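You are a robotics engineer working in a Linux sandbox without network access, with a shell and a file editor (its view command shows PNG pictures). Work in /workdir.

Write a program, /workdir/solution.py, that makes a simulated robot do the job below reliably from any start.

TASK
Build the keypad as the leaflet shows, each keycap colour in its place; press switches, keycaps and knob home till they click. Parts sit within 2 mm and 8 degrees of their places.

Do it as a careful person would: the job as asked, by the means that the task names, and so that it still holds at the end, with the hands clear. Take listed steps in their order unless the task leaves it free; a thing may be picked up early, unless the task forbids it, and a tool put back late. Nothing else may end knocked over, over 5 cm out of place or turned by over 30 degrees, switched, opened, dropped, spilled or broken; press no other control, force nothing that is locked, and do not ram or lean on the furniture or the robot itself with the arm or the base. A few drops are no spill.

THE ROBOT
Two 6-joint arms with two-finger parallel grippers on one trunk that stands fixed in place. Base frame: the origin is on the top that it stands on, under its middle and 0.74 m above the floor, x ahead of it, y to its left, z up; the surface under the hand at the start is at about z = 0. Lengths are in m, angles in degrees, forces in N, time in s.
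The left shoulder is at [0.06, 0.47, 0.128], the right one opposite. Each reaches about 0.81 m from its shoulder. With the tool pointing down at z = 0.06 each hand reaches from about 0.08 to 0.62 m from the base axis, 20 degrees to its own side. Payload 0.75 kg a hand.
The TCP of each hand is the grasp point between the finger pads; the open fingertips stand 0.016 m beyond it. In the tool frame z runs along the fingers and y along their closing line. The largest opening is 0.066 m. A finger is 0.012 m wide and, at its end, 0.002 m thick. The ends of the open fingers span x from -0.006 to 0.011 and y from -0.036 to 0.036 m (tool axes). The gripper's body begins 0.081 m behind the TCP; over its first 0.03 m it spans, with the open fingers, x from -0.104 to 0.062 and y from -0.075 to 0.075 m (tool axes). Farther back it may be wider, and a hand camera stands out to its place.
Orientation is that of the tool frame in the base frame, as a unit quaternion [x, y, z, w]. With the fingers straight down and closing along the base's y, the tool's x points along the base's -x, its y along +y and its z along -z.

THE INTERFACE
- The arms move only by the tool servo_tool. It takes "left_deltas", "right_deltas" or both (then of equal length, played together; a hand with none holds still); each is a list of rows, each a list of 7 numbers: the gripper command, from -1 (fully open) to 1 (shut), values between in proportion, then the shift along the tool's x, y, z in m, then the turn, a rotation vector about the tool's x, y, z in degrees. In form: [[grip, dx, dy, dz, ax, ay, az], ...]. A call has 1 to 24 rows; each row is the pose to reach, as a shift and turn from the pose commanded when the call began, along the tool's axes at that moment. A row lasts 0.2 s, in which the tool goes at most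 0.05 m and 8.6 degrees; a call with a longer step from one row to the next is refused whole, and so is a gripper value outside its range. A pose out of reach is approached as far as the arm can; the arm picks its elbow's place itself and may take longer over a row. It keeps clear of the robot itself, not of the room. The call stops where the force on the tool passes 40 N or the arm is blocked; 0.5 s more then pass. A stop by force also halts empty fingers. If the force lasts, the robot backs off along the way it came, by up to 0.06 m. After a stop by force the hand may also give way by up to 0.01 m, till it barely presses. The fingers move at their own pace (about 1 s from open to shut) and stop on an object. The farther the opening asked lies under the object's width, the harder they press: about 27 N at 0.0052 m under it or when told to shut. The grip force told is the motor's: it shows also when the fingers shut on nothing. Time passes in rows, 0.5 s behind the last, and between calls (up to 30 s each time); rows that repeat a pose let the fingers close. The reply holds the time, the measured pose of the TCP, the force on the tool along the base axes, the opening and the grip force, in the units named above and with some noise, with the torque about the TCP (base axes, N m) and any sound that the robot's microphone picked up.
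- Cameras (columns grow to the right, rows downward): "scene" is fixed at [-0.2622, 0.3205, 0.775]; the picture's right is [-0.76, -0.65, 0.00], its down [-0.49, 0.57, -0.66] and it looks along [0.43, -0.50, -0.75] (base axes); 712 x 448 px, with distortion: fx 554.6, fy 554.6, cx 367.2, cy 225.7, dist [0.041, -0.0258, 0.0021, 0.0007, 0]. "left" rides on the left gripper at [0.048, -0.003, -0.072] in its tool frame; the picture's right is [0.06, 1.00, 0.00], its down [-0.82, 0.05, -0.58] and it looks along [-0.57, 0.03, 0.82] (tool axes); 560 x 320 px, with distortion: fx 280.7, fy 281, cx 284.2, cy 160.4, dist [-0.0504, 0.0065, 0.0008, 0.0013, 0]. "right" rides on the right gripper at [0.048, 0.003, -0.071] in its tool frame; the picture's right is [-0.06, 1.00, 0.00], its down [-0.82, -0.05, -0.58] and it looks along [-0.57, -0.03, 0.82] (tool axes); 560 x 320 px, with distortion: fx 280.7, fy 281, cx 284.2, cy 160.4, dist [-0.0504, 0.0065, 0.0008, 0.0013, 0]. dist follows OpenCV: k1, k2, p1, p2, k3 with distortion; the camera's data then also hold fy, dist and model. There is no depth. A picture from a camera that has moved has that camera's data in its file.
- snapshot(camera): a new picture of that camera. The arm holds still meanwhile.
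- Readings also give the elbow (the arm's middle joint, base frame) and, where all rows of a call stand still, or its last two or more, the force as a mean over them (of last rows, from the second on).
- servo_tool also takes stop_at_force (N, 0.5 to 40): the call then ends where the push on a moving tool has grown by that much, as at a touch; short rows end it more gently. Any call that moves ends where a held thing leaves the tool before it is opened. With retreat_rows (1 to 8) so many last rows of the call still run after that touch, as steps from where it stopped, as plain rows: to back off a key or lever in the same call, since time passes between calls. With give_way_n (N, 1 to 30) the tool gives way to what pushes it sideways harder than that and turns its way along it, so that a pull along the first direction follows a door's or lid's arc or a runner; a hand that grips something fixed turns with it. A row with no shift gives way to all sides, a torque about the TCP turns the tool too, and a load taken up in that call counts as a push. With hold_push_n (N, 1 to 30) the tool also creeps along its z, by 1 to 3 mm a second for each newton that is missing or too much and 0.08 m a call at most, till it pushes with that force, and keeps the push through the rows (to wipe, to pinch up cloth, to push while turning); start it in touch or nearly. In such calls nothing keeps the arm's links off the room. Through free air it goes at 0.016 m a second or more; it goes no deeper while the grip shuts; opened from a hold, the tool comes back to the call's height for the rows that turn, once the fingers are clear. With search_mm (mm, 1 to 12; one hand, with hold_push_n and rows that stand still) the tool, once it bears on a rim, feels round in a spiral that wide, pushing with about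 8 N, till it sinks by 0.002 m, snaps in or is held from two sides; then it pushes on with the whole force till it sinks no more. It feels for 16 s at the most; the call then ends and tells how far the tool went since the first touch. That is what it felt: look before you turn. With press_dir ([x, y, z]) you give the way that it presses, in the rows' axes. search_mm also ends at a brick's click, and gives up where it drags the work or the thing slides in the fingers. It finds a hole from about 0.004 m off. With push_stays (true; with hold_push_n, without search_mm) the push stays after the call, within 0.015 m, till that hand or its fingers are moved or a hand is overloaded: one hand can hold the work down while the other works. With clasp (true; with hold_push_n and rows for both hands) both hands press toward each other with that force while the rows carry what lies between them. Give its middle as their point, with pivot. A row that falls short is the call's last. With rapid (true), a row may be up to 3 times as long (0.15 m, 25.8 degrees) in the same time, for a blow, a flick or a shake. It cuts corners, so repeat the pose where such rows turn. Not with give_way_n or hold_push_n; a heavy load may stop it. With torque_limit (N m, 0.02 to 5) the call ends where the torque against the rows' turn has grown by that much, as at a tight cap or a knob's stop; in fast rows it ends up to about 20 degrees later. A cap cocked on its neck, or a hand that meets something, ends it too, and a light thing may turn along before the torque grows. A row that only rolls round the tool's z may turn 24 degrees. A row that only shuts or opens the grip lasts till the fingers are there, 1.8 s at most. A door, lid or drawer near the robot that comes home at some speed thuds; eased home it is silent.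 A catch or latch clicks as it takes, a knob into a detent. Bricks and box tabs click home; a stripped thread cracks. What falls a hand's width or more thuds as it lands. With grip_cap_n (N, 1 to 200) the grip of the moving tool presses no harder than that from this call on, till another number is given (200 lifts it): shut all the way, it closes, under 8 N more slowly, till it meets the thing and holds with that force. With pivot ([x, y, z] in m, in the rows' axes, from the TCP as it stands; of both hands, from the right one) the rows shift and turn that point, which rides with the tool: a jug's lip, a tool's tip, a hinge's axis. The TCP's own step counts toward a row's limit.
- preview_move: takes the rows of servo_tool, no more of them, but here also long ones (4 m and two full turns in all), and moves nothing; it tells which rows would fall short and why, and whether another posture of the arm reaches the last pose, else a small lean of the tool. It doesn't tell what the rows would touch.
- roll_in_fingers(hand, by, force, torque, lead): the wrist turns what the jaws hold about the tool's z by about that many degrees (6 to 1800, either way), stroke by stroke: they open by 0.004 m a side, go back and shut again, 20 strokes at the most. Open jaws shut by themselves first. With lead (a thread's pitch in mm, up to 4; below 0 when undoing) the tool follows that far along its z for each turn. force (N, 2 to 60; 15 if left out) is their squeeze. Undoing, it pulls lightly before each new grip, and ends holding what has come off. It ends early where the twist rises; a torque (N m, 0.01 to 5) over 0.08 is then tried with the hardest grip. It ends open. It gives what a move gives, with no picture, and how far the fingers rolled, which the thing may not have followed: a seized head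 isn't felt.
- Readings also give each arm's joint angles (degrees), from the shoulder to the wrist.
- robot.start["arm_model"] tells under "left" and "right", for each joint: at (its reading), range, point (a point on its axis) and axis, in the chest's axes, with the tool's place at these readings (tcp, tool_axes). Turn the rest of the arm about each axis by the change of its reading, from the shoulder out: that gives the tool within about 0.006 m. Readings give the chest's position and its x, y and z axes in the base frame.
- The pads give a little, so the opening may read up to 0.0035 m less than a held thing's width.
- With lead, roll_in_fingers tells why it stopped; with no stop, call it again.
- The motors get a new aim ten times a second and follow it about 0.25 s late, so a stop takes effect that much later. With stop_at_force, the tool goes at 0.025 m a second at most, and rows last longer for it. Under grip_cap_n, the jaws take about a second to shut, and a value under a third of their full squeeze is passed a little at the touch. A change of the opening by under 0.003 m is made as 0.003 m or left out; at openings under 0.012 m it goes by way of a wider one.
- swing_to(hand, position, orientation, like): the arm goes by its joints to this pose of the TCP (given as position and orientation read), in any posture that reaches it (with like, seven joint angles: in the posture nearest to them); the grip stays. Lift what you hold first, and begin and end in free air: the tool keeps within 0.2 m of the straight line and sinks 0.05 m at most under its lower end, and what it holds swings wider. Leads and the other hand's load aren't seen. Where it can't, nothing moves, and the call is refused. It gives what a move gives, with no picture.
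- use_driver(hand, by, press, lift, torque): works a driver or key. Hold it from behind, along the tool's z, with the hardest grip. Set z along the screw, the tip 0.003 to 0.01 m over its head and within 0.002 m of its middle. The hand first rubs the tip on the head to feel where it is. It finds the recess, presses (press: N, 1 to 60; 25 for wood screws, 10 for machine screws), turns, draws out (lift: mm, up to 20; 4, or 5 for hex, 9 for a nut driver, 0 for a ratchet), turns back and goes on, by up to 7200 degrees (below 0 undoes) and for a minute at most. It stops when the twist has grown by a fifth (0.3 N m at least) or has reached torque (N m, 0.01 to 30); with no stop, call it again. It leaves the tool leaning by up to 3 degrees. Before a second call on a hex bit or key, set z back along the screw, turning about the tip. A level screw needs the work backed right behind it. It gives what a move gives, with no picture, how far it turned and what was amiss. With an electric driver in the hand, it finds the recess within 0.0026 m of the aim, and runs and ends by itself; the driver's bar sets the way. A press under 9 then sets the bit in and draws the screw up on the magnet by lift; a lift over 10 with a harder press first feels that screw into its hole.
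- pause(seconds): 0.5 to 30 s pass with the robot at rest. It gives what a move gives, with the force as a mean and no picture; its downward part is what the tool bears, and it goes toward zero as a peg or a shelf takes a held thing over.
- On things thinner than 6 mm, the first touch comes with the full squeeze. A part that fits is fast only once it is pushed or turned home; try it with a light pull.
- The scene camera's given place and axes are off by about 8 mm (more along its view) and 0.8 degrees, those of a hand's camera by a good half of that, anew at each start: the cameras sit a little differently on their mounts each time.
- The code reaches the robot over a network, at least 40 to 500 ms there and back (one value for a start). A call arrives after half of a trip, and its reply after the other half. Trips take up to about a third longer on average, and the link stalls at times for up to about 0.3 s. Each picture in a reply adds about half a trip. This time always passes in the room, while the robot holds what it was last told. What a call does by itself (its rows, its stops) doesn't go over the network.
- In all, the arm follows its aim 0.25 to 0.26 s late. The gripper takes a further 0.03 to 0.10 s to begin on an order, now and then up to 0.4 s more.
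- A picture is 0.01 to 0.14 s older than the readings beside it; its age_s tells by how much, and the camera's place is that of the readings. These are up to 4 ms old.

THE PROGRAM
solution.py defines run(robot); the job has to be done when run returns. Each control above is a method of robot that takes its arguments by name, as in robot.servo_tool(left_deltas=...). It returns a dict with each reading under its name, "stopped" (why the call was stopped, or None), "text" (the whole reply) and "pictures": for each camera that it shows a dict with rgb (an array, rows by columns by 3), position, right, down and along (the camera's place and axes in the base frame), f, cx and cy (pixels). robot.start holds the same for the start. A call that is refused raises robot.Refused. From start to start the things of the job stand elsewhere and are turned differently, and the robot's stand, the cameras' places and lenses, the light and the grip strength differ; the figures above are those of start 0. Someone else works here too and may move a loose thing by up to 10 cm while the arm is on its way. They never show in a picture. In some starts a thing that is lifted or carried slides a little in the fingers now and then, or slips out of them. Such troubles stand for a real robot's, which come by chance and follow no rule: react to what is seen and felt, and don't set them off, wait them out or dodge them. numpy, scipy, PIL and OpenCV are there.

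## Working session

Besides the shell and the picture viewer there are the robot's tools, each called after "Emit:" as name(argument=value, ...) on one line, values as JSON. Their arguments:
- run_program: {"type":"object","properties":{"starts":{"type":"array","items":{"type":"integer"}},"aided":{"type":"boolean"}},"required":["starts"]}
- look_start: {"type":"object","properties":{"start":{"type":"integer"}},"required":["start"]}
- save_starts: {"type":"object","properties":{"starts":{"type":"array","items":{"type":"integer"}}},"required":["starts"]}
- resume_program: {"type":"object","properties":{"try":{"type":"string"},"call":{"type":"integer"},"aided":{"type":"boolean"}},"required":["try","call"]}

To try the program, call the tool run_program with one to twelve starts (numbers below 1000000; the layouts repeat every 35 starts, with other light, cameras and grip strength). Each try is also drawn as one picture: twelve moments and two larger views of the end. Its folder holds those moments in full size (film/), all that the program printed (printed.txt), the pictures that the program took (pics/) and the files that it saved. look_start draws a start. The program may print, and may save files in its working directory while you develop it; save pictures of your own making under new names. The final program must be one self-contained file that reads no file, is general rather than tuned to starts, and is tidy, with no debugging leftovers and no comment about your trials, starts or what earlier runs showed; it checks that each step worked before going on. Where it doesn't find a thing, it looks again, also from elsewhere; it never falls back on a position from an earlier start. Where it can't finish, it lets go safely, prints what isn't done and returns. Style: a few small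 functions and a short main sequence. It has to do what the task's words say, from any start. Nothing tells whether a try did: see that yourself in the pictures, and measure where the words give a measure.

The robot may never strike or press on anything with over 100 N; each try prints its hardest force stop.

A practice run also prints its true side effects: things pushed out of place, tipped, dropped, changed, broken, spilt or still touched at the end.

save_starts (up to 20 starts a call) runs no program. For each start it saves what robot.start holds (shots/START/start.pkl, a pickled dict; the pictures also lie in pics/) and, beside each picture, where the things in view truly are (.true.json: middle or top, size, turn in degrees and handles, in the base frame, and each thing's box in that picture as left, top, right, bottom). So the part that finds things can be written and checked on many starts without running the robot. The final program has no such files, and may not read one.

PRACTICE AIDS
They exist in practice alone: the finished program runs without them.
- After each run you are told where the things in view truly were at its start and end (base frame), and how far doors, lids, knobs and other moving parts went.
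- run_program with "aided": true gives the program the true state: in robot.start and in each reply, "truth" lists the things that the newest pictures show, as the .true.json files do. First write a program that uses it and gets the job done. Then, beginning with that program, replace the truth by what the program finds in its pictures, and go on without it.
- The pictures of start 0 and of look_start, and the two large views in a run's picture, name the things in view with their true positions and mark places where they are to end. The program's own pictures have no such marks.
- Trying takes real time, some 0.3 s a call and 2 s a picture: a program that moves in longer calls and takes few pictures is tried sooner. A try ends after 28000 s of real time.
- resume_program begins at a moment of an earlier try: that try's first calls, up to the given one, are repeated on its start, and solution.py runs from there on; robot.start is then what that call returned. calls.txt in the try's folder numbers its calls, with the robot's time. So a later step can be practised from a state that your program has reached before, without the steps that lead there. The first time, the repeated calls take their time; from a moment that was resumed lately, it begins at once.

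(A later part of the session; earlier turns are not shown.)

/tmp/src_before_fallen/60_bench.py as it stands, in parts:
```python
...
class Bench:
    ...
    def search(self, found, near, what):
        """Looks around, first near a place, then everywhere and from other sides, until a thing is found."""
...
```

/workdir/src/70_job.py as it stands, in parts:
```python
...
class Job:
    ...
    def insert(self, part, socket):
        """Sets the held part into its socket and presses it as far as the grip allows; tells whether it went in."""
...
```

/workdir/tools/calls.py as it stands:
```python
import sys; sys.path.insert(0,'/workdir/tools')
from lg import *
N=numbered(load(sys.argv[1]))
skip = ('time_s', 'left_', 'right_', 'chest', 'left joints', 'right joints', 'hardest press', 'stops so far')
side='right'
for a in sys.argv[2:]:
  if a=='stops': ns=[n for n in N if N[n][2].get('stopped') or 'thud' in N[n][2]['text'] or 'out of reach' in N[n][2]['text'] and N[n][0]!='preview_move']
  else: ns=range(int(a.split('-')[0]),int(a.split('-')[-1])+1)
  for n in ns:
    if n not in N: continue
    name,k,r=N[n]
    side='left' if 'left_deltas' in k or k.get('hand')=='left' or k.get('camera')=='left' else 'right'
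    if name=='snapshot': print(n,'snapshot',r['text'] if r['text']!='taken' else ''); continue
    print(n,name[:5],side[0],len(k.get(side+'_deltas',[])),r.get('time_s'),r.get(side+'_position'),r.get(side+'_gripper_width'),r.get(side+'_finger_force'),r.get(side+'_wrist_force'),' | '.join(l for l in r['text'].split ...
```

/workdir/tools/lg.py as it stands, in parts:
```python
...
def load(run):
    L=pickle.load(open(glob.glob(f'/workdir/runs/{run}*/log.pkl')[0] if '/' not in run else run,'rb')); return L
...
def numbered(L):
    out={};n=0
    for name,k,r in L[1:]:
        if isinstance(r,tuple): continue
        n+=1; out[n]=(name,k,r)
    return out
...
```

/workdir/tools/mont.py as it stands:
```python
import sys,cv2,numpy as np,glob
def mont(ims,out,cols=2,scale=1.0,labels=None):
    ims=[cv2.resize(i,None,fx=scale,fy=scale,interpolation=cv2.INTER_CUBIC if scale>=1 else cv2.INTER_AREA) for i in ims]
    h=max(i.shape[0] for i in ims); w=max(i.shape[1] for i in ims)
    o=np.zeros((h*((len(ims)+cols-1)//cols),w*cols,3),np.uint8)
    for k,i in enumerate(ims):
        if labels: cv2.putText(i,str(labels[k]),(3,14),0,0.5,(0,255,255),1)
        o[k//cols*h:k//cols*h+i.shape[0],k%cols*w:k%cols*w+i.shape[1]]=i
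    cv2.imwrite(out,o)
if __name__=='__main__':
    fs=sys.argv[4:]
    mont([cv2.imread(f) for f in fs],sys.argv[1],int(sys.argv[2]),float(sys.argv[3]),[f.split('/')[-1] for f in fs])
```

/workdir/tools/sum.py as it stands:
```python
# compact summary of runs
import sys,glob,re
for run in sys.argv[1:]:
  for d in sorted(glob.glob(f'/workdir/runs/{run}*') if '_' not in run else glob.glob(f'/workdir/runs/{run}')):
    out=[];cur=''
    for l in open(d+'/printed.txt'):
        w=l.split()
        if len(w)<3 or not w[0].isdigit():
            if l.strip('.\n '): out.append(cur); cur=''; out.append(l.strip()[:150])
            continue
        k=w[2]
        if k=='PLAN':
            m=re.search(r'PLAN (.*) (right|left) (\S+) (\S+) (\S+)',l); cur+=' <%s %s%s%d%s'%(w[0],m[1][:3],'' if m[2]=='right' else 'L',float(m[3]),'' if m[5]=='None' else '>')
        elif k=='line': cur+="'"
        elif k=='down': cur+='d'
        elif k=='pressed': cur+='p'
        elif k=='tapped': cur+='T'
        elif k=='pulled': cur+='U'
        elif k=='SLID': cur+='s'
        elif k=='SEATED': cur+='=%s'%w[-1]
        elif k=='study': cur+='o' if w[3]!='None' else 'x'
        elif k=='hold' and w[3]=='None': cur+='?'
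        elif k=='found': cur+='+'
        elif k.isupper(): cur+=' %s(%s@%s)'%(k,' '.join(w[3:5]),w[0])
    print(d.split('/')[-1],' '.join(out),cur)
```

```bash
cd /workdir && python tools/sum.py 032 && for s in 20 21 27 28; do echo == $s; grep -E "DROP|stance|truth|RESCUE|LOST|STUCK|BLOCKED|confirm fallen" runs/032_start$s/printed.txt | sed -e 's/np.float64//g' -e 's/Choice.*skew/skew/' | cut -c1-170 | head -60; done 2>&1 | head -150
```

```text
032_start20  oooo+++++++++++++ <67 swi0''dp=1 <93 swi0' DROP(switch 5@106) SLIPPED(switch [189.84@106)+ <178 swi-8''''dp=1 <209 swiL-8oxxxo LOST(case@240)xooo <266 swiL0'''d=1 <291 swi0' DROP(switch 4@307) SLIPPED(switch [242.83@307) RESCUE(switch right@330)'+ <361 swi-8 LOST(switch@381) RESCUE(switch right@587)'+ <610 swi-8'''dp=1 <645 swi0' DROP(switch 3@658) SLIPPED(switch [236.75@658) RESCUE(switch right@712)'++ <742 swi-8'''dp'T''U <796 swi-6>s <804 swi8''dp=1 <830 swi0'''dp=1 <863 red-15' DROP(red keycap@877) SLIPPED(red keycap@877) RESCUE(red keycap@907)' RESCUE(red keycap@953)'+ <976 red0''''dp=1 <1012 yel0''dp=1 <1039 gre0'' DROP(green keycap@1054) SLIPPED(green keycap@1054)+ <1061 gre-8''''dp=1 <1091 blu0''''dp=1 <1121 whi0' DROP(white keycap@1134) SLIPPED(white keycap@1134)+ <1141 whi-8'''dp=1 <1170 pur-22' DROP(purple keycap@1183) SLIPPED(purple keycap@1183) RESCUE(purple keycap@1213)' RESCUE(purple keycap@1252)'+ <1275 pur0'''dp=1 <1304 kno0' DROP(knob 4@1317) SLIPPED(knob [304.05@1317) RESCUE(knob right@1360)' RESCUE(knob right@1396)'' RESCUE(knob right@1446)'+ <1476 kno-8'''''dp=1
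032_start21  oooo+++++++++++++ <67 swi-8''''dp=1 <98 swi-8' DROP(switch 8@111) SLIPPED(switch [209.84@111)+ <118 swi0''d'dp=1 <158 swi0''''''dp=1 <199 swiL-15ooooo' DROP(switch 5@242) SLIPPED(switch [216.8@242) RESCUE(switch left@265)' RESCUE(switch right@319)''+ <354 swi-8''''dp=1 <391 swiL-22' DROP(switch 6@407) SLIPPED(switch [264.55@407) RESCUE(switch left@430)' RESCUE(switch right@484)'+ <523 swi0'''dp=1 <552 swi43>' <578 swi0'''dp=1 <613 red-8' DROP(red keycap@626) SLIPPED(red keycap@626)+ <633 red-15'''''dp=1 <666 yel-8''dp=1 <694 gre0' DROP(green keycap@707) SLIPPED(green keycap@707) RESCUE(green keycap@750)' RESCUE(green keycap@791)'+ <821 gre-8''dp=1 <855 blu-8''dp=1 <891 whi-8' DROP(white keycap@905) SLIPPED(white keycap@905) RESCUE(white keycap@955)' RESCUE(white keycap@1002)''+ <1034 whi0''dp=1 <1062 pur0' DROP(purple keycap@1075) SLIPPED(purple keycap@1075)+ <1095 pur-8''dp=1 <1123 kno0' DROP(knob 4@1137) SLIPPED(knob [303.14@1137)+ <1158 kno-8'' SLIPPED(knob [224.78@1170)+ <1177 kno-8''''d'dsp'T=1
032_start27  oooo++++++++++++++ <68 swi0''dp=1 <95 swi0' DROP(switch 2@108) SLIPPED(switch [319.14@108)+ <116 swi-8''''''dp=1 <151 swi-8''dp=1 <180 swi-8' DROP(switch 3@193) SLIPPED(switch [@193) RESCUE(switch right@308)' RESCUE(switch right@354)'+ <384 swi0'''dp=1 <412 swi0' DROP(switch 5@425) SLIPPED(switch [@425)+ <432 swi-8''dp=1 <465 swi0''dp=1 <493 red0' DROP(red keycap@506) SLIPPED(red keycap@506) RESCUE(red keycap@529)'+ <559 red-8''dp=1 <587 yel0''dp=1 <614 gre0' DROP(green keycap@627) SLIPPED(green keycap@627)+ <644 gre-8''dp=1 <671 blu0''dp=1 <699 whi0 LOST(white keycap@705)+ <709 whi0' DROP(white keycap@729) SLIPPED(white keycap@729)+ <755 whi-8''dp=1 <788 pur0'' DROP(purple keycap@803) SLIPPED(purple keycap@803)+ <814 pur-8''dp=1 <841 kno0' DROP(knob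 8@854) SLIPPED(knob [@854) RESCUE(knob right@877)' RESCUE(knob right@924)'+ <947 kno-8' SLIPPED(knob [268.19@958)+ <965 kno-8' SLIPPED(knob [@978)+ <985 kno-15''dp=1
032_start28  oooo++++++++++++++ <68 swi0''''d=1 <95 swi0' DROP(switch 14@108) SLIPPED(switch [191.15@108) RESCUE(switch right@169)' RESCUE(switch right@210)'+ <233 swi-8'''dp=1 <262 swi-8''dp=1 <288 swi0' DROP(switch 3@301) SLIPPED(switch [256.93@301)+ <308 swiL0ooooo''''dp=1 <369 swiL0'' DROP(switch 4@384) SLIPPED(switch [212.96@384) <716 swi0'''dp=1 LOST(switch@874) RESCUE(switch right@970)'+ <1000 swi-8''''dp=1 <1030 red0' DROP(red keycap@1043) SLIPPED(red keycap@1043) RESCUE(red keycap@1067)'+ <1097 red-8'''dp=1 <1127 yelL0''dp=1 <1158 gre-8' DROP(green keycap@1173) SLIPPED(green keycap@1173)+ <1180 gre8''dp=1 <1207 blu0''dp=1 <1234 whi0' DROP(white keycap@1247) SLIPPED(white keycap@1247) <1247 whiL0 LOST(white keycap@1259)+ <1437 whiL-8''dp=1 <1464 pur-8' DROP(purple keycap@1479) SLIPPED(purple keycap@1479) RESCUE(purple keycap@1503)' RESCUE(purple keycap@1550)''+ <1582 pur8''dp=1 <1609 knoL-8'' DROP(knob 5@1627) SLIPPED(knob [169.86@1627) RESCUE(knob right@1650)'' RESCUE(knob right@1708)'+ <1738 kno-15''''dsps BLOCKED(@1775) <1775 kno-5> BLOCKED(@1797) <1797 kno-5> BLOCKED(@1819) <1819 kno-5> BLOCKED(@1841) <1841 kno-5> BLOCKED(@1863) <1863 kno-5> BLOCKED(@1885) <1885 kno-5> BLOCKED(@1907) <1907 kno-5> BLOCKED(@1929) <1929 kno-5> BLOCKED(@1951) <1951 kno-5> BLOCKED(@1973) <1973 kno-5> BLOCKED(@1995) STUCK(the knob@1995)
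== 20
 106  150.2 DROP switch 5 11
 122  180.7 truth [('keypad case', [0.216, -0.04, 0.016], 0)]
 122  180.7 stance switch -0.14 [227.55 -44.22  15.  ] rpy [ 0.  0. 20.] 127.00
 138  202.9 truth []
 138  202.9 stance switch -0.31 [236.19 -67.56  15.  ] rpy [ 0.  0. 20.] 127.00
 151  231.9 truth []
 151  231.9 stance switch 0.17 [166.58  -0.97  18.  ] rpy [  0.   0. 110.] 139.00
 167  253.6 truth [('keypad case', [0.216, -0.04, 0.016], 0)]
 167  253.6 stance switch -0.51 [222.03 -34.22  18.  ] rpy [  0.   0. 120.] 99.00
 240  356.3 LOST case
 307  453.4 DROP switch 4 9
 329  484.1 truth [('key switch', [0.396, -0.013, 0.008], 0)]
 329  484.1 stance switch 2.06 [392.46  -7.73   0.  ] rpy [ 0.  0. 80.] 0.00
 330  489.8 RESCUE switch right 0.00 0.81 skew=(-0.22689280275926285), play=11) 0.00
 340  499.7 confirm fallen 0.72 [-0.28 -0.38  0.85]
 342  501.8 confirm fallen 0.81 [-0.23 -0.16  1.19]
 381  553.5 LOST switch
 394  579.6 truth [('keypad case', [0.216, -0.04, 0.016], 0), ('key switch', [0.196, -0.043, 0.021], 0)]
 394  579.6 stance switch 0.88 [191.2  -38.44  15.  ] rpy [ 0.  0. 20.] 0.00
 417  606.8 truth [('keypad case', [0.216, -0.04, 0.016], 0)]
 417  606.8 stance switch -0.38 [227.99 -25.83  15.  ] rpy [ 0.  0. 90.] 78.00
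 437  639.6 truth []
 437  639.6 stance switch -0.72 [250.06 -86.33  15.  ] rpy [ 0.  0. 20.] 0.00
 460  665.6 truth []
 460  665.6 stance switch -0.30 [262.17 -66.32   0.  ] rpy [ 0.  0. 40.] 99.00
 489  705.2 truth [('volume knob', [0.398, -0.178, 0.008], 0)]
 489  705.2 stance switch -0.19 [ 410.46 -180.38    3.  ] rpy [  0.   0. 160.] 90.00
 512  732.1 truth [('key switch', [0.212, -0.09, 0.021], 0)]
 512  732.1 stance switch -0.46 [239.91 -80.34  21.  ] rpy [   0.    0. -110.] 40.00
 538  766.3 truth [('keypad case', [0.216, -0.04, 0.016], 0)]
 538  766.3 stance switch -0.41 [241.2  -46.84  18.  ] rpy [  0.   0. -20.] 78.00
 548  786.7 truth []
 548  786.7 stance switch 0.19 [182.39 -10.55  18.  ] rpy [ 0.  0. 10.] 127.00
 570  830.9 truth [('white keycap', [0.222, -0.245, 0.005], 0)]
 570  830.9 stance switch 1.82 [ 217.5  -241.92    0.  ] rpy [ 0.  0. 10.] 0.00
 586  852.5 truth [('key switch', [0.24, -0.154, 0.007], 99)]
 586  852.5 stance switch 1.67 [ 237.2  -149.57    0.  ] rpy [   0.    0. -170.] 99.00
 587  858.1 RESCUE switch right -22.00 3.91 skew=0.0, play=11) -65.00
 590  860.9 confirm fallen 0.66 [ 0.5  -1.07 -2.55]
 592  862.9 confirm fallen 0.72 [ 0.56  2.04 -0.32]
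 658  952.4 DROP switch 3 8
 674  982.2 truth [('keypad case', [0.216, -0.041, 0.016], 0), ('key switch', [0.25, -0.078, 0.021], 0)]
 674  982.2 stance switch -0.34 [239.41 -55.03  21.  ] rpy [ 0.  0. 80.] 78.00
 690 1004.9 truth []
 690 1004.9 stance switch -0.29 [181.27 -14.1   12.  ] rpy [  0.   0. -70.] 139.00
 711 1037.0 truth [('key switch', [0.114, 0.017, 0.008], 0)]
 711 1037.0 stance switch 2.57 [109.86  18.54   0.  ] rpy [ 0.  0. 50.] 0.00
 712 1042.5 RESCUE switch right -29.00 1.31 skew=0.0, play=11) -14.00
 722 1053.1 confirm fallen 0.68 [-0.19  0.23 -3.68]
 724 1055.3 confirm fallen 0.70 [ 0.15 -0.48  0.36]
 877 1267.5 DROP red keycap 4 17
 906 1297.1 truth [('red keycap', [0.095, -0.259, 0.008], 97)]
 906 1297.1 stance red keycap 2.49 [  92.02 -256.71    0.  ] rpy [  0.   0. 160.] 97.00
 907 1301.4 RESCUE red keycap right -8.00 8.23 skew=0.0, play=11) 27.00
 910 1304.3 confirm fallen 0.81 [-0.52  0.76 -1.51]
 912 1306.4 confirm fallen 1.00 [-2.44  0.7  -0.42]
 952 1355.3 truth [('red keycap', [0.267, -0.144, 0.008], 97)]
 952 1355.3 stance red keycap 2.30 [ 264.46 -140.4     3.  ] rpy [  0.   0. 180.] 97.00
 953 1359.9 RESCUE red keycap right -29.00 2.94 skew=0.0, play=11) -72.00
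 956 1365.7 confirm fallen 0.84 [3.25 0.13 0.79]
== 21
 111  153.8 DROP switch 8 28
 242  316.7 DROP switch 5 17
 264  345.7 truth [('key switch', [0.204, 0.031, 0.007], 139)]
 264  345.7 stance switch 2.03 [210.11  35.18   0.  ] rpy [  0.   0. 160.] 139.00
 265  350.9 RESCUE switch left 0.00 12.02 skew=0.0, play=11) -43.00
 275  360.2 confirm fallen 0.77 [-0.66 -0.76  1.34]
 277  362.0 confirm fallen 0.93 [-0.05 -0.11  1.12]
 318  417.1 truth [('key switch', [0.261, -0.109, 0.007], 99)]
 318  417.1 stance switch 2.29 [ 268.84 -102.32    0.  ] rpy [  0.   0. -90.] 99.00
 319  422.6 RESCUE switch right -35.00 3.74 skew=0.0, play=11) -78.00
 325  434.8 confirm fallen 0.79 [ 1.75 -2.25  0.01]
 327  436.5 confirm fallen 0.81 [ 0.51 -0.03  0.43]
 407  544.9 DROP switch 6 14
 429  573.5 truth [('key switch', [0.246, 0.058, 0.007], 139)]
 429  573.5 stance switch 2.12 [250.59  63.3    0.  ] rpy [  0.   0. 170.] 139.00
 430  578.8 RESCUE switch left -15.00 10.19 skew=0.0, play=11) -58.00
 440  588.9 confirm fallen 0.73 [-0.34 -1.19 -0.23]
 442  590.8 confirm fallen 0.62 [ 1.5   0.68 -1.75]
 483  648.7 truth [('key switch', [0.26, -0.104, 0.008], 78)]
 483  648.7 stance switch 1.96 [269.39 -97.11   0.  ] rpy [  0.   0. -90.] 90.00
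 484  653.8 RESCUE switch right -35.00 2.89 skew=0.0, play=11) -78.00
 496  668.4 confirm fallen 0.81 [ 1.08 -2.72  1.01]
 498  670.0 confirm fallen 0.77 [ 0.67 -0.65 -0.  ]
 626  835.3 DROP red keycap 9 26
 707  949.3 DROP green keycap 18 23
 749  992.5 truth [('green keycap', [0.396, -0.097, 0.005], 180)]
 749  992.5 stance green keycap 2.27 [403.1  -91.78   0.  ] rpy [ 0.  0. 50.] 180.00
 750  996.8 RESCUE green keycap right -22.00 15.11 skew=0.0, play=11) -65.00
 754 1003.2 confirm fallen 1.00 [ 0.41 -0.14 -1.59]
 756 1005.1 confirm fallen 1.00 [0.25 0.34 0.35]
 790 1051.6 truth [('green keycap', [0.269, -0.105, 0.008], 97)]
 790 1051.6 stance green keycap 2.24 [ 276.15 -100.48    0.  ] rpy [  0.   0. 180.] 97.00
 791 1055.8 RESCUE green keycap right -29.00 2.91 skew=0.0, play=11) -72.00
 801 1066.9 confirm fallen 0.95 [ 0.2  -0.91 -0.51]
 803 1068.7 confirm fallen 0.94 [0.36 1.31 0.48]
 905 1198.7 DROP white keycap 8 28
 934 1227.5 truth []
 934 1227.5 stance white keycap 0.25 [ 429.04 -202.44    0.  ] rpy [  0.   0. -90.] 97.00
 954 1256.3 truth [('white keycap', [0.3, -0.429, 0.005], 180)]
 954 1256.3 stance white keycap 2.52 [ 309.7  -425.61    0.  ] rpy [ 0.  0. 70.] 180.00
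 955 1260.5 RESCUE white keycap right -35.00 13.55 skew=0.0, play=11) -78.00
 958 1266.1 confirm fallen 1.00 [-0.34 -0.41  2.3 ]
 960 1267.7 confirm fallen 1.00 [-0.02  0.23 -0.13]
1001 1320.7 truth [('white keycap', [0.263, -0.103, 0.008], 97)]
1001 1320.7 stance white keycap 2.09 [268.37 -99.76   0.  ] rpy [  0.   0. 180.] 97.00
1002 1324.8 RESCUE white keycap right -29.00 2.91 skew=0.0, play=11) -72.00
1012 1334.9 confirm fallen 1.00 [ 1.69  0.43 -2.4 ]
1014 1336.7 confirm fallen 0.93 [-1.1 -0.3 -0.9]
1075 1423.2 DROP purple keycap 13 18
1137 1503.7 DROP knob 4 10
== 27
 108  146.2 DROP switch 2 14
 193  262.1 DROP switch 3 10
 215  292.8 truth []
 215  292.8 stance switch 0.35 [ 363.49 -195.34   18.  ] rpy [  0.   0. -10.] 127.00
 238  318.6 truth []
 238  318.6 stance switch 0.15 [ 362.08 -196.03   18.  ] rpy [  0.   0. 170.] 78.00
 264  356.0 truth []
 264  356.0 stance switch -0.59 [ 275.65 -218.9    12.  ] rpy [ 0.  0. 80.] 0.00
 287  382.0 truth []
 287  382.0 stance switch -0.51 [ 298.94 -224.32   15.  ] rpy [  0.   0. 170.] 139.00
 307  414.6 truth [('key switch', [0.136, -0.22, 0.008], 78), ('yellow keycap', [0.155, -0.222, 0.005], 0)]
 307  414.6 stance switch 1.80 [ 137.43 -222.33    0.  ] rpy [  0.   0. -90.] 78.00
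 308  420.2 RESCUE switch right 0.00 8.92 skew=0.0, play=11) 0.00
 318  428.6 confirm fallen 0.80 [-0.17 -0.88 -0.21]
 320  430.5 confirm fallen 0.75 [ 0.05 -0.95 -1.02]
 353  478.5 truth [('key switch', [0.227, -0.138, 0.008], 90)]
 353  478.5 stance switch 1.68 [ 232.42 -141.71    3.  ] rpy [  0.   0. 180.] 99.00
 354  484.6 RESCUE switch right -22.00 3.82 skew=0.0, play=11) -65.00
 357  487.1 confirm fallen 0.77 [ 2.22 -0.54 -0.28]
 359  488.9 confirm fallen 0.73 [-0.76  0.51 -0.15]
 425  580.1 DROP switch 5 18
 506  687.6 DROP red keycap 7 11
 528  714.6 truth [('red keycap', [0.269, -0.136, 0.008], 97)]
 528  714.6 stance red keycap 2.13 [ 272.3  -141.46    0.  ] rpy [  0.   0. 100.] 97.00
 529  718.8 RESCUE red keycap right -35.00 2.02 skew=0.0, play=11) -78.00
 532  723.1 confirm fallen 1.00 [ 0.    0.79 -2.14]
 534  725.0 confirm fallen 0.93 [-0.3  -0.13  0.19]
 627  848.2 DROP green keycap 2 11
 705  947.2 LOST white keycap
 729  976.9 DROP white keycap 4 26
 751 1004.9 truth [('red keycap', [0.282, -0.176, 0.03], 0), ('yellow keycap', [0.306, -0.181, 0.03], 0), ('key switch', [0.282, -0.176, 0.021], 0), ('key switch', [0.306
 751 1004.9 stance white keycap -0.28 [ 299.26 -176.7    18.  ] rpy [  0.   0. 170.] 97.00
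 803 1072.8 DROP purple keycap 3 13
 854 1145.6 DROP knob 8 12
 876 1172.7 truth [('volume knob', [0.288, -0.29, 0.008], 180)]
 876 1172.7 stance knob 3.16 [ 289.89 -294.43    0.  ] rpy [ 0.  0. 10.] 180.00
 877 1177.6 RESCUE knob right -35.00 13.95 skew=0.0, play=11) -78.00
```

```bash
cd /workdir && awk '$1>=1158 && $1<=1231' runs/032_start21/printed.txt | cut -c1-150 | grep -v "^\.\." | head -50; echo; awk '$1>=947 && $1<=1000' runs/032_start27/printed.txt | cut -c1-150 | head -30; echo;  awk '$1>=1738 && $1<=1800' runs/032_start28/printed.txt | cut -c1-170
```

```text
1158 1530.3 PLAN knob right -8.00 0.88 None 0.00
1161 1535.4 confirm 0.75 [0.75 0.11 0.1 ] knob
1163 1537.1 confirm 0.72 [0.18 0.01 0.45] knob
1165 1541.2 line [-0.29 -0.82 -1.82]
1167 1544.8 line [0.07 0.86 1.18]
1169 1547.5 grasp [-0.23  0.53 -1.7 ] rpy [-0.09 -0.12 -0.03] 25.30
1170 1549.5 SLIPPED knob [224.78 -61.32  44.07] rpy [ 179.82   -7.68 -134.89]
1176 1555.9 found knob 0.30 [219.46 -64.16]
1177 1559.0 PLAN knob right -8.00 1.11 None 0.00
1180 1562.4 confirm 0.71 [-0.07 -0.4   0.39] knob
1182 1564.0 confirm 0.81 [ 0.39 -0.02  0.28] knob
1184 1568.3 line [-0.32 -0.29 -0.2 ]
1186 1570.7 grasp [ 0.21  0.24 -0.28] rpy [ 0.14 -0.15 -0.16] 25.40
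1188 1572.1 hold 0.94 [ 0.56 -0.05 -0.73] rpy [0.02 0.31 0.  ] 25.40
1191 1574.7 hold 0.77 [ 0.51 -0.04 -0.66] rpy [ 0.07  0.46 -0.  ] 25.40
1191 1574.7 case 0.86 180 [-0.91  0.76 -0.91]
1193 1576.7 hold 0.88 [ 0.5  -0.05 -0.68] rpy [ 0.05  0.41 -0.  ] 25.00
1193 1576.7 case 0.88 185 [-0.26  0.11  0.03]
1195 1580.2 line [0.58 0.84 0.99]
1197 1583.5 line [0.82 1.14 0.97]
1199 1586.5 line [0.03 0.43 1.19]
1201 1589.1 hold 0.68 [ 0.47 -0.07 -0.7 ] rpy [ 0.03  0.46 -0.  ] 25.00
1201 1589.1 case 0.90 205 [0.13 0.03 0.07]
1201 1589.1 down [ 4.44  1.65 32.24] [-0.6 -0.1  7.4] 0 True
1204 1592.0 hold 0.65 [ 0.33 -0.14 -0.7 ] rpy [-0.02  0.5   0.  ] 25.00
1204 1592.0 case 0.87 180 [-0.15 -0.16 -0.18]
1206 1595.5 line [0.42 0.36 0.97]
1208 1598.2 hold 0.65 [ 0.15 -0.14 -0.64] rpy [-0.06  0.7   0.  ] 25.00
1208 1598.2 case 0.86 164 [-0.03  0.22  0.08]
1208 1598.2 down [ 0.29 -0.01 26.72] [-4.9 -8.2  2. ] 0 True
1209 1600.3   push 8 [ 1.6  1.2 12.4] True
1210 1601.8   push 13 [ 1.5  3.8 13.2] True
1211 1603.4   push 18 [ 1.8  1.5 15.4] True
1212 1605.0   push 23 [ 2.4  3.7 18. ] True
1213 1606.6   push 28 [ 0.5 -2.3 29.2] True
1215 1608.2 SLID 0.73 [-0.13  0.14  9.55] rpy [-0.1   6.81 -0.02]
1215 1608.2 hold 0.73 [-0.13  0.14  9.55] rpy [-0.1   6.81 -0.02] 24.30
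1215 1608.2 case 0.87 158 [ 0.01  0.07 -0.21]
1215 1608.2 pressed 0 [-0.86  0.11 22.42] True
1219 1612.1 case 0.84 209 [-0.31 -0.24 -0.28]
1222 1617.2 line [ 0.25 -0.78 -0.98]
1224 1621.2   push 8 [-3.4 -7.1  9.2] True
1225 1622.6   push 13 [ 6.8 10.8 18.9] True
1226 1623.8 tapped 1 [ 0.27 -0.65 -0.35] rpy [ 0.01 -0.41 -0.06]
1229 1627.2 SEATED knob 1

 947 1277.0 PLAN knob right -8.00 1.32 None 0.00
 951 1284.7 confirm 0.82 [-0.36  0.8  -1.44] knob
 953 1286.7 confirm 0.87 [-0.24 -0.07  0.11] knob
 955 1290.8 line [-0.78 -0.1   0.55]
 957 1294.2 grasp [ 0.18  0.65 -0.85] rpy [-0.07  0.    0.02] 25.50
 958 1296.8 SLIPPED knob [268.19 -92.73  43.11] rpy [179.99  -7.73 -90.13]
 964 1303.4 found knob 0.26 [267.12 -98.95]
 965 1306.8 PLAN knob right -8.00 1.27 None 0.00
 968 1310.2 confirm 0.72 [0.39 0.41 0.07] knob
 970 1311.9 confirm 0.89 [-0.23 -0.19 -0.14] knob
 972 1316.4 line [0.07 0.4  0.27]
 974 1318.9 grasp [ 0.21  0.01 -1.08] rpy [-0.01  0.14 -0.32] 25.50
 976 1320.4 hold 0.94 [ 0.35 -0.   -0.03] rpy [0.02 0.29 0.  ] 25.50
 978 1323.4 SLIPPED knob [ 349.44 -194.46   71.76] rpy [ 179.91   -8.2  -111.59]
 984 1329.9 found knob 0.36 [ 323.53 -144.48]
 985 1333.2 PLAN knob right -15.00 1.15 None 0.00
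 988 1336.5 confirm 0.80 [ 0.52 -0.2   0.66] knob
 990 1338.3 confirm 0.69 [-0.08  0.07 -0.06] knob
 992 1342.3 line [-0.69  0.18 -0.39]
 994 1345.5 grasp [ 0.31  0.83 -0.16] rpy [-0.21  0.13  0.33] 25.50
 996 1347.0 hold 0.83 [ 0.47 -0.07  0.11] rpy [-0.05  0.06 -0.  ] 25.50
 999 1350.0 hold 0.93 [ 0.46 -0.07  0.1 ] rpy [-0.04  0.14 -0.  ] 25.50
 999 1350.0 case 0.84 315 [-1.82 -0.75 -0.28]

1738 2385.2 PLAN knob right -15.00 1.62 None 0.00
1742 2392.7 confirm 0.62 [ 0.7   0.58 -0.56] knob
1744 2394.5 confirm 0.69 [-0.13  0.26  0.26] knob
1746 2398.2 line [-0.07 -0.1   0.64]
1748 2401.0 grasp [ 0.7   0.04 -1.33] rpy [ 0.15 -0.15  0.1 ] 25.60
1750 2402.3 hold 0.78 [ 0.17  0.17 -0.22] rpy [-0.05  0.24 -0.  ] 25.50
1753 2406.4 hold 0.88 [ 0.24  0.15 -0.55] rpy [ 0.02  0.27 -0.  ] 25.50
1753 2406.4 case 0.89 338 [ 0.64  1.14 -2.03]
1755 2408.3 hold 0.93 [ 0.24  0.16 -0.58] rpy [ 0.05  0.33 -0.  ] 25.00
1755 2408.3 case 0.91 332 [-0.31 -0.11  0.03]
1757 2411.8 line [ 0.71 -0.26  2.05]
1759 2414.7 line [0.31 0.77 0.18]
1761 2418.1 line [ 0.08 -0.6   0.14]
1763 2420.6 hold 0.91 [ 0.27  0.15 -0.67] rpy [ 0.08  0.35 -0.  ] 25.00
1763 2420.6 case 0.92 290 [-0.18  0.21 -0.18]
1763 2420.6 down [-0.13 -0.46 24.42] [ -4.4 -12.5  -1.6] 0 True
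1764 2423.1   push 8 [ 2.2 16.1 13.3] True
1765 2424.7   push 13 [-4.6 -2.1 11.8] True
1766 2426.3   push 18 [-4.1  2.7 13. ] True
1767 2427.8   push 23 [-1.7 12.2 19. ] True
1768 2429.5   push 28 [-3.1 10.3 25.3] True
1770 2430.5 SLID 0.62 [-0.81  0.5   3.96] rpy [-0.1  -0.03  0.04]
1770 2430.5 hold 0.62 [-0.81  0.5   3.96] rpy [-0.1  -0.03  0.04] 24.40
1770 2430.5 case 0.88 268 [-0.19  0.37  0.16]
1770 2430.5 pressed 0 [ 6.    0.65 15.12] False
1773 2433.7 SLID 0.96 [-4.63 -0.26  7.81] rpy [-0.55  8.78 -0.17]
1773 2433.7 hold 0.96 [-4.63 -0.26  7.81] rpy [-0.55  8.78 -0.17] 24.40
1773 2433.7 case 0.88 307 [-1.66  3.17  0.15]
1775 2437.9 BLOCKED
1775 2437.9 PLAN knob right -5.90 2.12 [ 270. -100.    0.] rpy [0. 0. 0.] None
1797 2446.5 BLOCKED
1797 2446.5 PLAN knob right -5.90 2.12 [ 270. -100.    0.] rpy [0. 0. 0.] None
```

```bash
cd /workdir && python tools/calls.py 032_start28 1752-1778 | cut -c1-260; cat tools/lg.py | head -30
```

```text
1752 servo r 16 2406.4 [0.152, 0.0608, 0.0684] 0.0255 6.5 [-1.7, -3.0, 2.8] 
1753 snapshot 
1754 servo r 4 2408.3 [0.151, 0.061, 0.0624] 0.025 21.6 [0.2, 3.3, 5.3] 
1755 snapshot 
1756 servo r 3 2410.0 [0.1511, 0.061, 0.0618] 0.025 21.9 [-3.9, -13.6, -0.6] 
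1757 servo r 6 2411.8 [0.1519, 0.061, 0.059] 0.025 21.8 [2.1, 4.3, 4.4] 
1758 servo r 3 2413.0 [0.1517, 0.0608, 0.0612] 0.025 22.3 [-1.5, -1.1, -6.9] 
1759 servo r 6 2414.7 [0.1516, 0.062, 0.0571] 0.025 21.7 [3.0, 5.9, 4.7] 
1760 servo r 4 2416.1 [0.1506, 0.0612, 0.0631] 0.025 22.0 [0.1, 2.1, -7.3] 
1761 servo r 7 2418.1 [0.1513, 0.0606, 0.0571] 0.025 21.7 [2.4, 5.4, 5.0] 
1762 servo r 10 2420.6 [0.1517, 0.061, 0.0468] 0.025 21.9 [-4.4, -12.5, -1.6] 
1763 snapshot 
1764 servo r 7 2423.1 [0.1515, 0.061, 0.0446] 0.025 21.3 [2.2, 16.1, 13.3] 
1765 servo r 5 2424.7 [0.152, 0.0607, 0.0431] 0.0251 21.8 [-4.6, -2.1, 11.8] 
1766 servo r 5 2426.3 [0.1538, 0.0598, 0.0381] 0.0251 21.9 [-4.1, 2.7, 13.0] 
1767 servo r 5 2427.8 [0.1553, 0.0589, 0.0341] 0.0244 21.3 [-1.7, 12.2, 19.0] 
1768 servo r 5 2429.5 [0.1551, 0.0589, 0.0339] 0.0244 21.0 [-3.1, 10.3, 25.3] 
1769 servo r 6 2430.5 [0.1551, 0.0589, 0.0339] 0.0244 20.6 [-5.8, 1.5, 18.9] right hand out of reach, approached as far as the arm can: row 2 (row 2: the arm would meet the robot's body; short by 0.007 m and 1.0 degrees)
1770 snapshot 
1771 servo r 2 2431.8 [0.1551, 0.0589, 0.0339] 0.0244 20.6 [-3.7, 2.2, 18.6] right hand out of reach, approached as far as the arm can: row 1 (row 1: the arm would meet the robot's body; short by 0.009 m and 1.0 degrees)
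1772 servo r 7 2433.7 [0.1588, 0.0531, 0.0429] 0.0244 20.6 [0.8, 6.6, -5.3] 
1773 snapshot 
1774 servo r 5 2436.1 [0.1643, 0.046, 0.0385] 0.0244 20.3 [6.5, 20.6, 1.4] 
1775 servo r 13 2437.9 [0.1645, 0.0456, 0.0384] 0.0244 20.2 [3.6, 9.9, -0.8] right hand out of reach, approached as far as the arm can: row 6 (row 6: the arm would meet the robot's body; short by 0.004 m and 1.0 degrees)
1776 servo r 5 2439.2 [0.1643, 0.0455, 0.0383] 0.0247 7.8 [7.2, 19.0, 1.7] right hand out of reach, approached as far as the arm can: row 1 (row 1: the arm would meet the robot's body; short by 0.025 m and 2.0 degrees)
1777 servo r 6 2439.9 [0.1643, 0.0455, 0.0383] 0.0247 7.6 [4.9, 16.3, 1.5] right hand out of reach, approached as far as the arm can: row 1 (row 1: the arm would meet the robot's body; short by 0.045 m and 4.0 degrees)
1778 swing r 0 2441.3 [0.1643, 0.0452, 0.0362] 0.0248 6.5 [0.2, 0.9, 6.0] 
import pickle,cv2,numpy as np,sys,glob
sys.path.insert(0,'/workdir/tools')
from mont import mont
def load(run):
    L=pickle.load(open(glob.glob(f'/workdir/runs/{run}*/log.pkl')[0] if '/' not in run else run,'rb')); return L
def rgb(p): return cv2.imdecode(p['rgb'],1) if p['rgb'].ndim<3 else p['rgb']
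def numbered(L):
    out={};n=0
    for name,k,r in L[1:]:
        if isinstance(r,tuple): continue
        n+=1; out[n]=(name,k,r)
    return out
def pic(N,n): return rgb(list(N[n][2]['pictures'].values())[0])[:,:,::-1].copy()
if __name__=='__main__':
    # run cols scale crop(x0,y0,x1,y1|all) numbers...
    N=numbered(load(sys.argv[1])); c=[0,0,800,500] if sys.argv[4]=='all' else list(map(int,sys.argv[4].split(','))); ns=[]
    for a in sys.argv[5:]:
        ns+=[n for n in range(int(a.split('-')[0]),int(a.split('-')[-1])+1) if n in N and N[n][0]=='snapshot']
    mont([pic(N,n)[c[1]:c[3],c[0]:c[2]].copy() for n in ns],'/workdir/out/m.png',int(sys.argv[2]),float(sys.argv[3]),ns)
```

```bash
cd /workdir && python tools/lg.py 032_start28 3 1.0 80,40,480,320 1753-1773; python tools/calls.py 032_start28 1778-1790 | cut -c1-230
```

```text
1778 swing r 0 2441.3 [0.1643, 0.0452, 0.0362] 0.0248 6.5 [0.2, 0.9, 6.0] 
1779 previ r 21 None None None None None right hand would fall short: row 2, 3 (row 2: the arm would meet the robot's body; short by 0.024 m and 2.0 degrees; another posture of the arm reaches the last pose)
1780 previ r 13 None None None None None right hand would fall short: row 1 (row 1: the arm would meet the robot's body; short by 0.024 m and 2.0 degrees; another posture of the arm reaches the last pose)
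1781 previ r 22 None None None None None right hand would fall short: row 2, 3 (row 2: the arm would meet the robot's body; short by 0.024 m and 2.0 degrees; another posture of the arm reaches the last pose)
1782 previ r 15 None None None None None right hand would fall short: row 2 (row 2: the arm would meet the robot's body; short by 0.039 m and 2.0 degrees; another posture of the arm reaches the last pose)
1783 previ r 14 None None None None None right hand would fall short: row 1, 2, 3, 4 (row 1: the arm would meet the robot's body; short by 0.024 m and 2.0 degrees; another posture of the arm reaches the last pose)
1784 previ r 17 None None None None None right hand would fall short: row 2, 3, 4, 5, 6 (row 2: the arm would meet the robot's body; short by 0.039 m and 2.0 degrees; another posture of the arm reaches the last pose)
1785 previ r 20 None None None None None right hand would fall short: row 2, 3, 4, 5, 6, 7, 8 (row 2: the arm would meet the robot's body; short by 0.039 m and 2.0 degrees; another posture of the arm reaches the last pose)
1786 servo r 21 2442.8 [0.1611, 0.0458, 0.0423] 0.0248 7.0 [-0.6, -4.6, -7.5] right hand out of reach, approached as far as the arm can: row 2 (row 2: the arm would meet the robot's body; short by 0.023 m and 2.0 degrees)
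1787 servo r 5 2443.6 [0.161, 0.046, 0.0428] 0.0248 6.9 [-0.6, -3.5, -7.8] right hand out of reach, approached as far as the arm can: row 1 (row 1: the arm would meet the robot's body; short by 0.024 m and 2.0 degrees)
1788 servo r 6 2444.3 [0.1609, 0.0463, 0.0433] 0.0248 7.0 [0.0, -2.5, -7.3] right hand out of reach, approached as far as the arm can: row 1 (row 1: the arm would meet the robot's body; short by 0.043 m and 4.0 degrees)
1789 swing r 0 2445.2 [0.1606, 0.0456, 0.0395] 0.0248 6.8 [-0.5, -0.7, 2.0] 
1790 previ r 14 None None None None None right hand would fall short: row 1, 2, 3 (row 1: the arm would meet the robot's body; short by 0.018 m and 1.0 degrees; another posture of the arm reaches the last pose)
```

View /workdir/out/m.png

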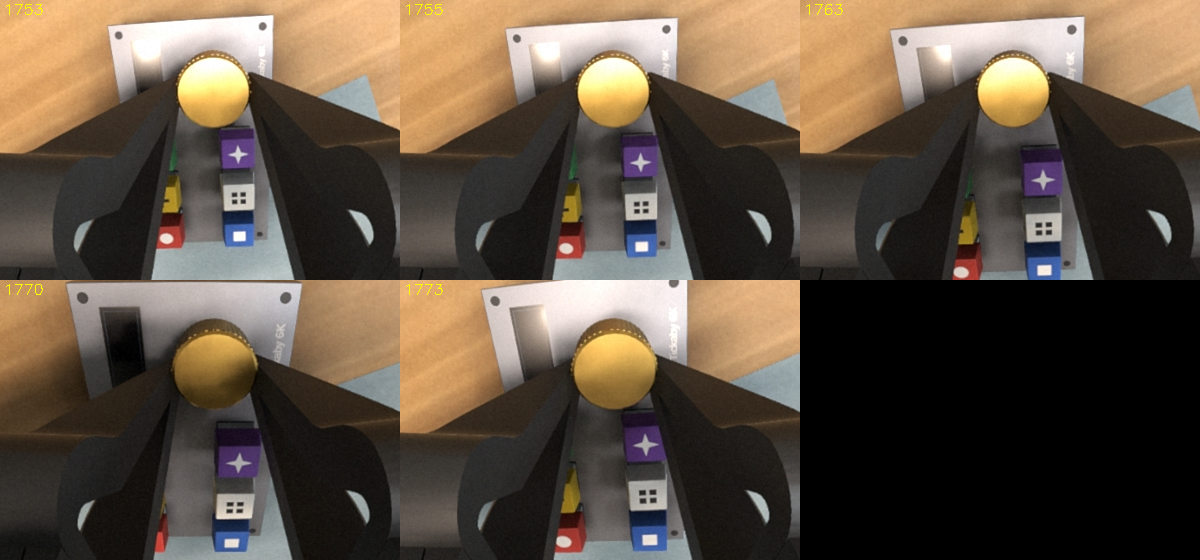

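```bash
cd /workdir && for r in $(ls runs | cut -d_ -f1 | sort -u); do d=$(ls -d runs/${r}_* | head -1); [ -f $d/solution.py ] || continue; echo $r n=$(ls -d runs/${r}_* | wc -l) "$(grep -hE '^(LIGHT|GENTLE|FIRM)' $d/solution.py | head -1)" shut="$(grep -ohE 'arm.shut\([A-Z0-9a-z]*\)' $d/solution.py | head -1)" slipped=$(cat runs/${r}_*/printed.txt | grep -c SLIPPED) slid=$(cat runs/${r}_*/printed.txt | grep -c SLID) lost=$(cat runs/${r}_*/printed.txt | grep -c LOST); done | tail -22; echo; for d in runs/02[5-9]_* runs/030_* runs/032_*; do echo $d $(awk '/PLAN knob/{f=1} f' $d/printed.txt | grep -E " (down|pressed|tapped|pulled|SLID) " | awk '{ if ($3=="down") printf "d[%s %s %s] ", $5,$6,$7; else if ($3=="pressed") printf "p%s ", $4; else if ($3=="tapped") printf "T%s ",$4; else printf "%s ", $3}'); done | cut -c1-150
```

```text
011 n=4  shut= slipped=0 slid=0 lost=0
012 n=2  shut= slipped=0 slid=0 lost=0
013 n=2  shut= slipped=0 slid=0 lost=0
014 n=3  shut= slipped=0 slid=0 lost=0
015 n=3  shut= slipped=0 slid=0 lost=0
016 n=4  shut= slipped=0 slid=0 lost=0
017 n=4  shut= slipped=0 slid=14 lost=3
018 n=2  shut= slipped=0 slid=0 lost=0
019 n=1  shut= slipped=0 slid=0 lost=0
020 n=6  shut= slipped=0 slid=3 lost=17
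021 n=1  shut= slipped=0 slid=0 lost=0
022 n=1  shut= slipped=0 slid=0 lost=0
023 n=8 GENTLE, FIRM = 6, 200 shut=arm.shut() slipped=0 slid=29 lost=15
024 n=1  shut= slipped=0 slid=0 lost=0
025 n=1  shut= slipped=0 slid=0 lost=0
026 n=1  shut= slipped=0 slid=0 lost=0
027 n=6 LIGHT, GENTLE, FIRM = 3, 6, 200 shut=arm.shut(GENTLE) slipped=0 slid=7 lost=1
028 n=1  shut= slipped=0 slid=0 lost=0
029 n=1  shut= slipped=0 slid=0 lost=0
030 n=6 LIGHT, GENTLE, FIRM = 3, 6, 200 shut=arm.shut(GENTLE) slipped=2 slid=7 lost=7
031 n=4 LIGHT, GENTLE, FIRM = 3, 6, 200 shut=arm.shut(GENTLE) slipped=0 slid=0 lost=0
032 n=4 LIGHT, GENTLE, FIRM = 3, 6, 200 shut=arm.shut(GENTLE) slipped=35 slid=4 lost=5

runs/025_start14
runs/026_start5
runs/027_start13 SLID d[0.64 29.13] [] d[0.04 0.73 25.85]] SLID p0 T1
runs/027_start17 d[0.36 -0.63 26.51]] p1
runs/027_start26 d[0.05 0.65 24.55]] p1
runs/027_start29
runs/027_start6 d[0.11 29.91] [] d[0.4 25.64] [2.3] p1
runs/027_start8 d[0.44 24.39] [-1.4] SLID p0 T1
runs/028_start29
runs/029_start29
runs/030_start15 d[-0.68 23.15] [-5.4] p1
runs/030_start16 d[-0.61 24.68] [] SLID p0 T1
runs/030_start18 d[0.25 -0.42 27.61]] p1
runs/030_start19
runs/030_start23 d[0.19 0.83 26.68]] p1
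runs/030_start8 SLID d[0.44 28.48] [] SLID d[0.5 29.84] [-0.5] SLID d[0.36 -0.02 30.69]] d[0.54 26.17] [-2.2] SLID p1
runs/032_start20 d[-0.03 23.95] [-1.] p1
runs/032_start21 d[4.44 1.65 32.24]] d[0.29 -0.01 26.72]] SLID p0 T1
runs/032_start27 d[-0.26 23.3 ]] p1
runs/032_start28 d[-0.46 24.42] [] SLID p0 SLID
```

```bash
cd /workdir && cat > /tmp/press.py <<'EOF'
import sys,re; sys.path.insert(0,'/workdir/tools')
from lg import *
out={}
for d in sorted(glob.glob('/workdir/runs/03[02]_*')+glob.glob('/workdir/runs/027_*')):
    N=numbered(pickle.load(open(d+'/log.pkl','rb'))); name=side=None; seq=None
    for l in open(d+'/printed.txt'):
        w=l.split()
        if len(w)<3 or not w[0].isdigit(): continue
        n=int(w[0])
        if w[2]=='PLAN': m=re.search(r'PLAN (.*) (right|left) ',l); name,side=m[1].split()[-1],m[2]
        if w[2]=='down':
            depth=float(re.search(r'\[(.*?)\]',l)[1].split()[2]); k=n
            while N[k][0]!='servo_tool': k-=1
            z0=N[k][2][side+'_position'][2]; seq=[]
        if w[2]=='push' and seq is not None: seq.append((z0-N[n][2][side+'_position'][2])*1000)
        if w[2]=='pressed':
            rem=depth-dict(switch=13.2,keycap=25,knob=21)[name]
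            out.setdefault((name,w[3]),[]).append(np.array(seq)-rem); seq=None
for k,v in out.items():
    print(k,len(v))
    if k[1]=='1': print('   before click',np.percentile([s[-2] if len(s)>1 else -9 for s in v],[50,90,97,100]).round(1),'at click',np.percentile([s[-1] for s in v],[0,50,90,100]).round(1))
    else: print(*['   '+str(s.round(1)) for s in v],sep='\n')
EOF
python /tmp/press.py; awk '$1>=384 && $1<=720' runs/032_start28/printed.txt | grep -E "SLIP|hints|stance|truth" | sed -e 's/np.float[0-9]*//g' -e 's/array//g' | cut -c1-200 | head -24;  awk '$1>=940 && $1<=972' runs/032_start28/printed.txt | grep -E "SLIP|hints|stance|truth" | sed -e 's/np.float[0-9]*//g' -e 's/array//g' | cut -c1-200
```

```text
('switch', '1') 76
   before click [-9.  -0.5 -0.1  0.4] at click [-1.7 -0.2  1.   2.1]
('switch', '0') 10
   [-0.1 -0.1 -0.1]
   [-1.4 -1.4 -1.4]
   [-2.2 -1.8 -1.7 -1.7 -1.8]
   [-0.2]
   [-1.6 -0.8 -0.7]
   [-4.8 -4.7 -4.7 -4.7 -4.6]
   [-4.2 -4.1 -4.1 -4.1 -4. ]
   [-2.8 -2.2 -2.  -1.4 -1.1]
   [0.2 0.4 0.5]
   [-1.6 -1.7 -1.7 -1.8 -1.9]
('keycap', '1') 83
   before click [-1.2 -0.4 -0.2  0.1] at click [-1.2 -0.1  0.7  1. ]
('knob', '0') 5
   [-3.9 -2.  -0.9  0.1  1.6]
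   [-1.2 -0.2  1.4  7.2  9. ]
   [-2.5 -1.2 -0.2  1.3  3.3]
   [-5.5 -1.1  2.3  8.4  8.4]
   [-1.2  0.3  5.3  9.3  9.5]
('knob', '1') 9
   before click [-1.5  0.3  3.5  4.8] at click [-0.7 -0.1  2.1  7.1]
 384  524.8 SLIPPED switch [212.96  45.75  64.44] rpy [179.38  -0.3  156.44]
 390  530.8 hints [((2.08), ([185.48,  58.44,  25.  ])), ((2.07), ([209.55,  48.65,  25.  ])), ((1.33), ([295.6 , -17.35,   7.  ])), ((0.74), ([290.28,   6.58,   7.  ]))]
 406  553.7 truth [('keypad case', [0.178, 0.04, 0.016], 0)]
 406  553.7 stance switch -0.23 [185.47  59.19  15.  ] rpy [ 0.  0. 60.] 99.00
 429  578.1 truth [('key switch', [0.229, 0.04, 0.021], 0)]
 429  578.1 stance switch -0.53 [208.78  46.32  15.  ] rpy [   0.    0. -110.] 127.00
 432  582.5 hints [((1.64), ([140.38,  32.37,  25.  ])), ((0.66), ([228.33, -17.68,   7.  ])), ((0.5), ([235.8 ,  -1.91,   7.  ])), ((0.5), ([249.86,  29.33,   7.  ]))]
 455  608.2 truth [('key switch', [0.167, 0.023, 0.021], 0)]
 455  608.2 stance switch 0.27 [140.95  31.71  18.  ] rpy [   0.    0. -130.] 90.00
 458  615.1 hints [((1.51), ([298.33, -20.26,   7.  ])), ((0.75), ([166.2 ,  84.69,   7.  ])), ((0.63), ([ 50.35, -13.38,   7.  ])), ((0.43), ([192.31,  75.71,   7.  ]))]
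 475  640.7 truth [('key switch', [0.292, -0.011, 0.008], 78)]
 475  640.7 stance switch 0.89 [295.32 -14.48   0.  ] rpy [ 0.  0. 50.] 78.00
 478  646.0 hints [((0.98), ([195.73, -13.07,   7.  ])), ((0.81), ([229.63, -20.73,   7.  ])), ((0.54), ([ 194.51, -107.49,    7.  ])), ((0.48), ([294.5 ,   4.15,   7.  ]))]
 495  669.3 truth [('key switch', [0.212, 0.003, 0.021], 0)]
 495  669.3 stance switch -0.51 [200.66 -19.66   0.  ] rpy [  0.   0. -60.] 139.00
 498  675.0 hints [((0.48), ([190.88,  76.35,   7.  ])), ((0.37), ([229.74,  55.73,   7.  ])), ((0.32), ([248.73,  46.57,   7.  ])), ((0.31), ([194.72, 133.6 ,   7.  ]))]
 501  682.6 hints [((0.92), ([ 37.12, -24.8 ,   7.  ])), ((0.76), ([51.19, 18.71,  7.  ])), ((0.61), ([ 192.39, -157.67,    7.  ])), ((0.41), ([163.09,   4.5 ,  25.  ]))]
 504  682.6 truth []
 504  682.6 stance switch 1.04 [ 50.45 -16.61   0.  ] rpy [  0.   0. -10.] 127.00
 507  693.2 hints [((1.15), ([127.42,  39.98,  25.  ])), ((0.75), ([138.14,  98.65,  25.  ])), ((0.66), ([159.9 ,  87.27,   7.  ])), ((0.47), ([185.73,  79.67,   7.  ]))]
 523  715.1 truth []
 523  715.1 stance switch -0.27 [129.28  37.59  18.  ] rpy [   0.    0. -170.] 40.00
 526  722.0 hints [((0.56), ([312.1 ,  17.94,   7.  ])), ((0.3), ([ 432.21, -128.38,    7.  ])), ((0.25), ([ 431.96, -106.39,    7.  ])), ((0.24), ([432.12, -87.32,   7.  ]))]
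 529  729.7 hints [((0.45), ([449.9 , 192.16,   7.  ])), ((0.44), ([339.42, 139.9 ,   7.  ])), ((0.35), ([318.24, 139.88,   7.  ])), ((0.3), ([429.3 , 137.53,   7.  ]))]
 946 1351.3 hints [((1.67), ([295.56, -16.33,   7.  ])), ((1.44), ([-8.28, -3.31,  7.  ])), ((1.06), ([126.37,  44.9 ,  25.  ])), ((0.77), ([157.43,  89.01,  25.  ]))]
 969 1377.6 truth [('key switch', [0.292, -0.011, 0.008], 78)]
 969 1377.6 stance switch 1.38 [294.64 -15.38   0.  ] rpy [ 0.  0. 50.] 78.00
```

```bash
cd /workdir && python tools/lg.py 032_start28 3 1.0 80,0,480,240 459-475 947-969; awk '$1>=330 && $1<=395' runs/032_start20/printed.txt | grep -vE "hints|line" | sed -e 's/np.float[0-9]*//g' -e 's/array//g' | cut -c1-150 | head -20; awk '$1>=209 && $1<=266' runs/032_start20/printed.txt | cut -c1-150
```

```text
 330  489.8 RESCUE switch right 0.00 0.81 Choice(cost=(0.810690533010513), turn=(4.71238898038469), skew=(-0.22689280275926285), play=11) 0.00
 340  499.7 confirm fallen 0.72 [-0.28 -0.38  0.85]
 342  501.8 confirm fallen 0.81 [-0.23 -0.16  1.19]
 346  508.6 grasp [ 0.64 -0.65  1.21] rpy [-0.14  0.05  0.14] 15.30
 354  521.9 rest [ 269.85 -140.6    -1.5 ] rpy [ 0.08  0.24 90.07] [-2.  -2.2  4.9]
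 360  528.7 found switch 0.31 [ 270.01 -140.51]
 361  532.0 PLAN switch right -8.00 1.28 None 0.00
 371  542.1 confirm None None None
 381  553.5 confirm None None None
 381  553.5 LOST switch
 394  579.6 truth [('keypad case', [0.216, -0.04, 0.016], 0), ('key switch', [0.196, -0.043, 0.021], 0)]
 394  579.6 stance switch 0.88 [191.2  -38.44  15.  ] rpy [ 0.  0. 20.] 0.00
 209  313.6 SEATED switch 1
 209  313.6 PLAN switch left -8.00 1.08 None 0.00
 221  330.9 study 0.71 273 [-0.89 -0.9   0.82 -3.34 -2.21 -4.02 -0.96  0.11  0.04]
 224  335.6 study None None [-0.89 -0.9   0.82 -3.34 -2.21 -4.02 -0.96  0.11  0.04]
 234  347.3 study None None [-0.89 -0.9   0.82 -3.34 -2.21 -4.02 -0.96  0.11  0.04]
 237  351.9 study None None [-0.89 -0.9   0.82 -3.34 -2.21 -4.02 -0.96  0.11  0.04]
 240  356.3 study 0.83 330 [-1.36 -2.03  2.56 -2.57 -3.9  -3.66 -0.91  0.51 -0.01]
 240  356.3 LOST case
 243  360.0 spot case 324 [203.09 -37.11   0.  ] rpy [  0.     0.   108.79]
 246  363.9 study None None [-0.92 -2.55  2.09 -2.31 -3.95 -2.47  5.84  0.6   1.54]
 249  368.4 study 0.83 314 [-1.26 -2.17  1.91 -1.66 -4.58 -2.61  4.37  0.35 -1.67]
 259  380.8 spot case 332 [208.63 -38.62   0.  ] rpy [  0.     0.   108.16]
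 262  383.8 study 0.87 317 [-1.23 -1.99  1.78 -1.5  -4.77 -2.41  4.03  0.31 -1.33]
 265  388.3 study 0.90 334 [-1.33 -1.87  1.92 -1.35 -4.85 -2.31  3.29  0.2  -1.36]
 266  391.8 PLAN switch left 0.00 0.37 None 0.00
```

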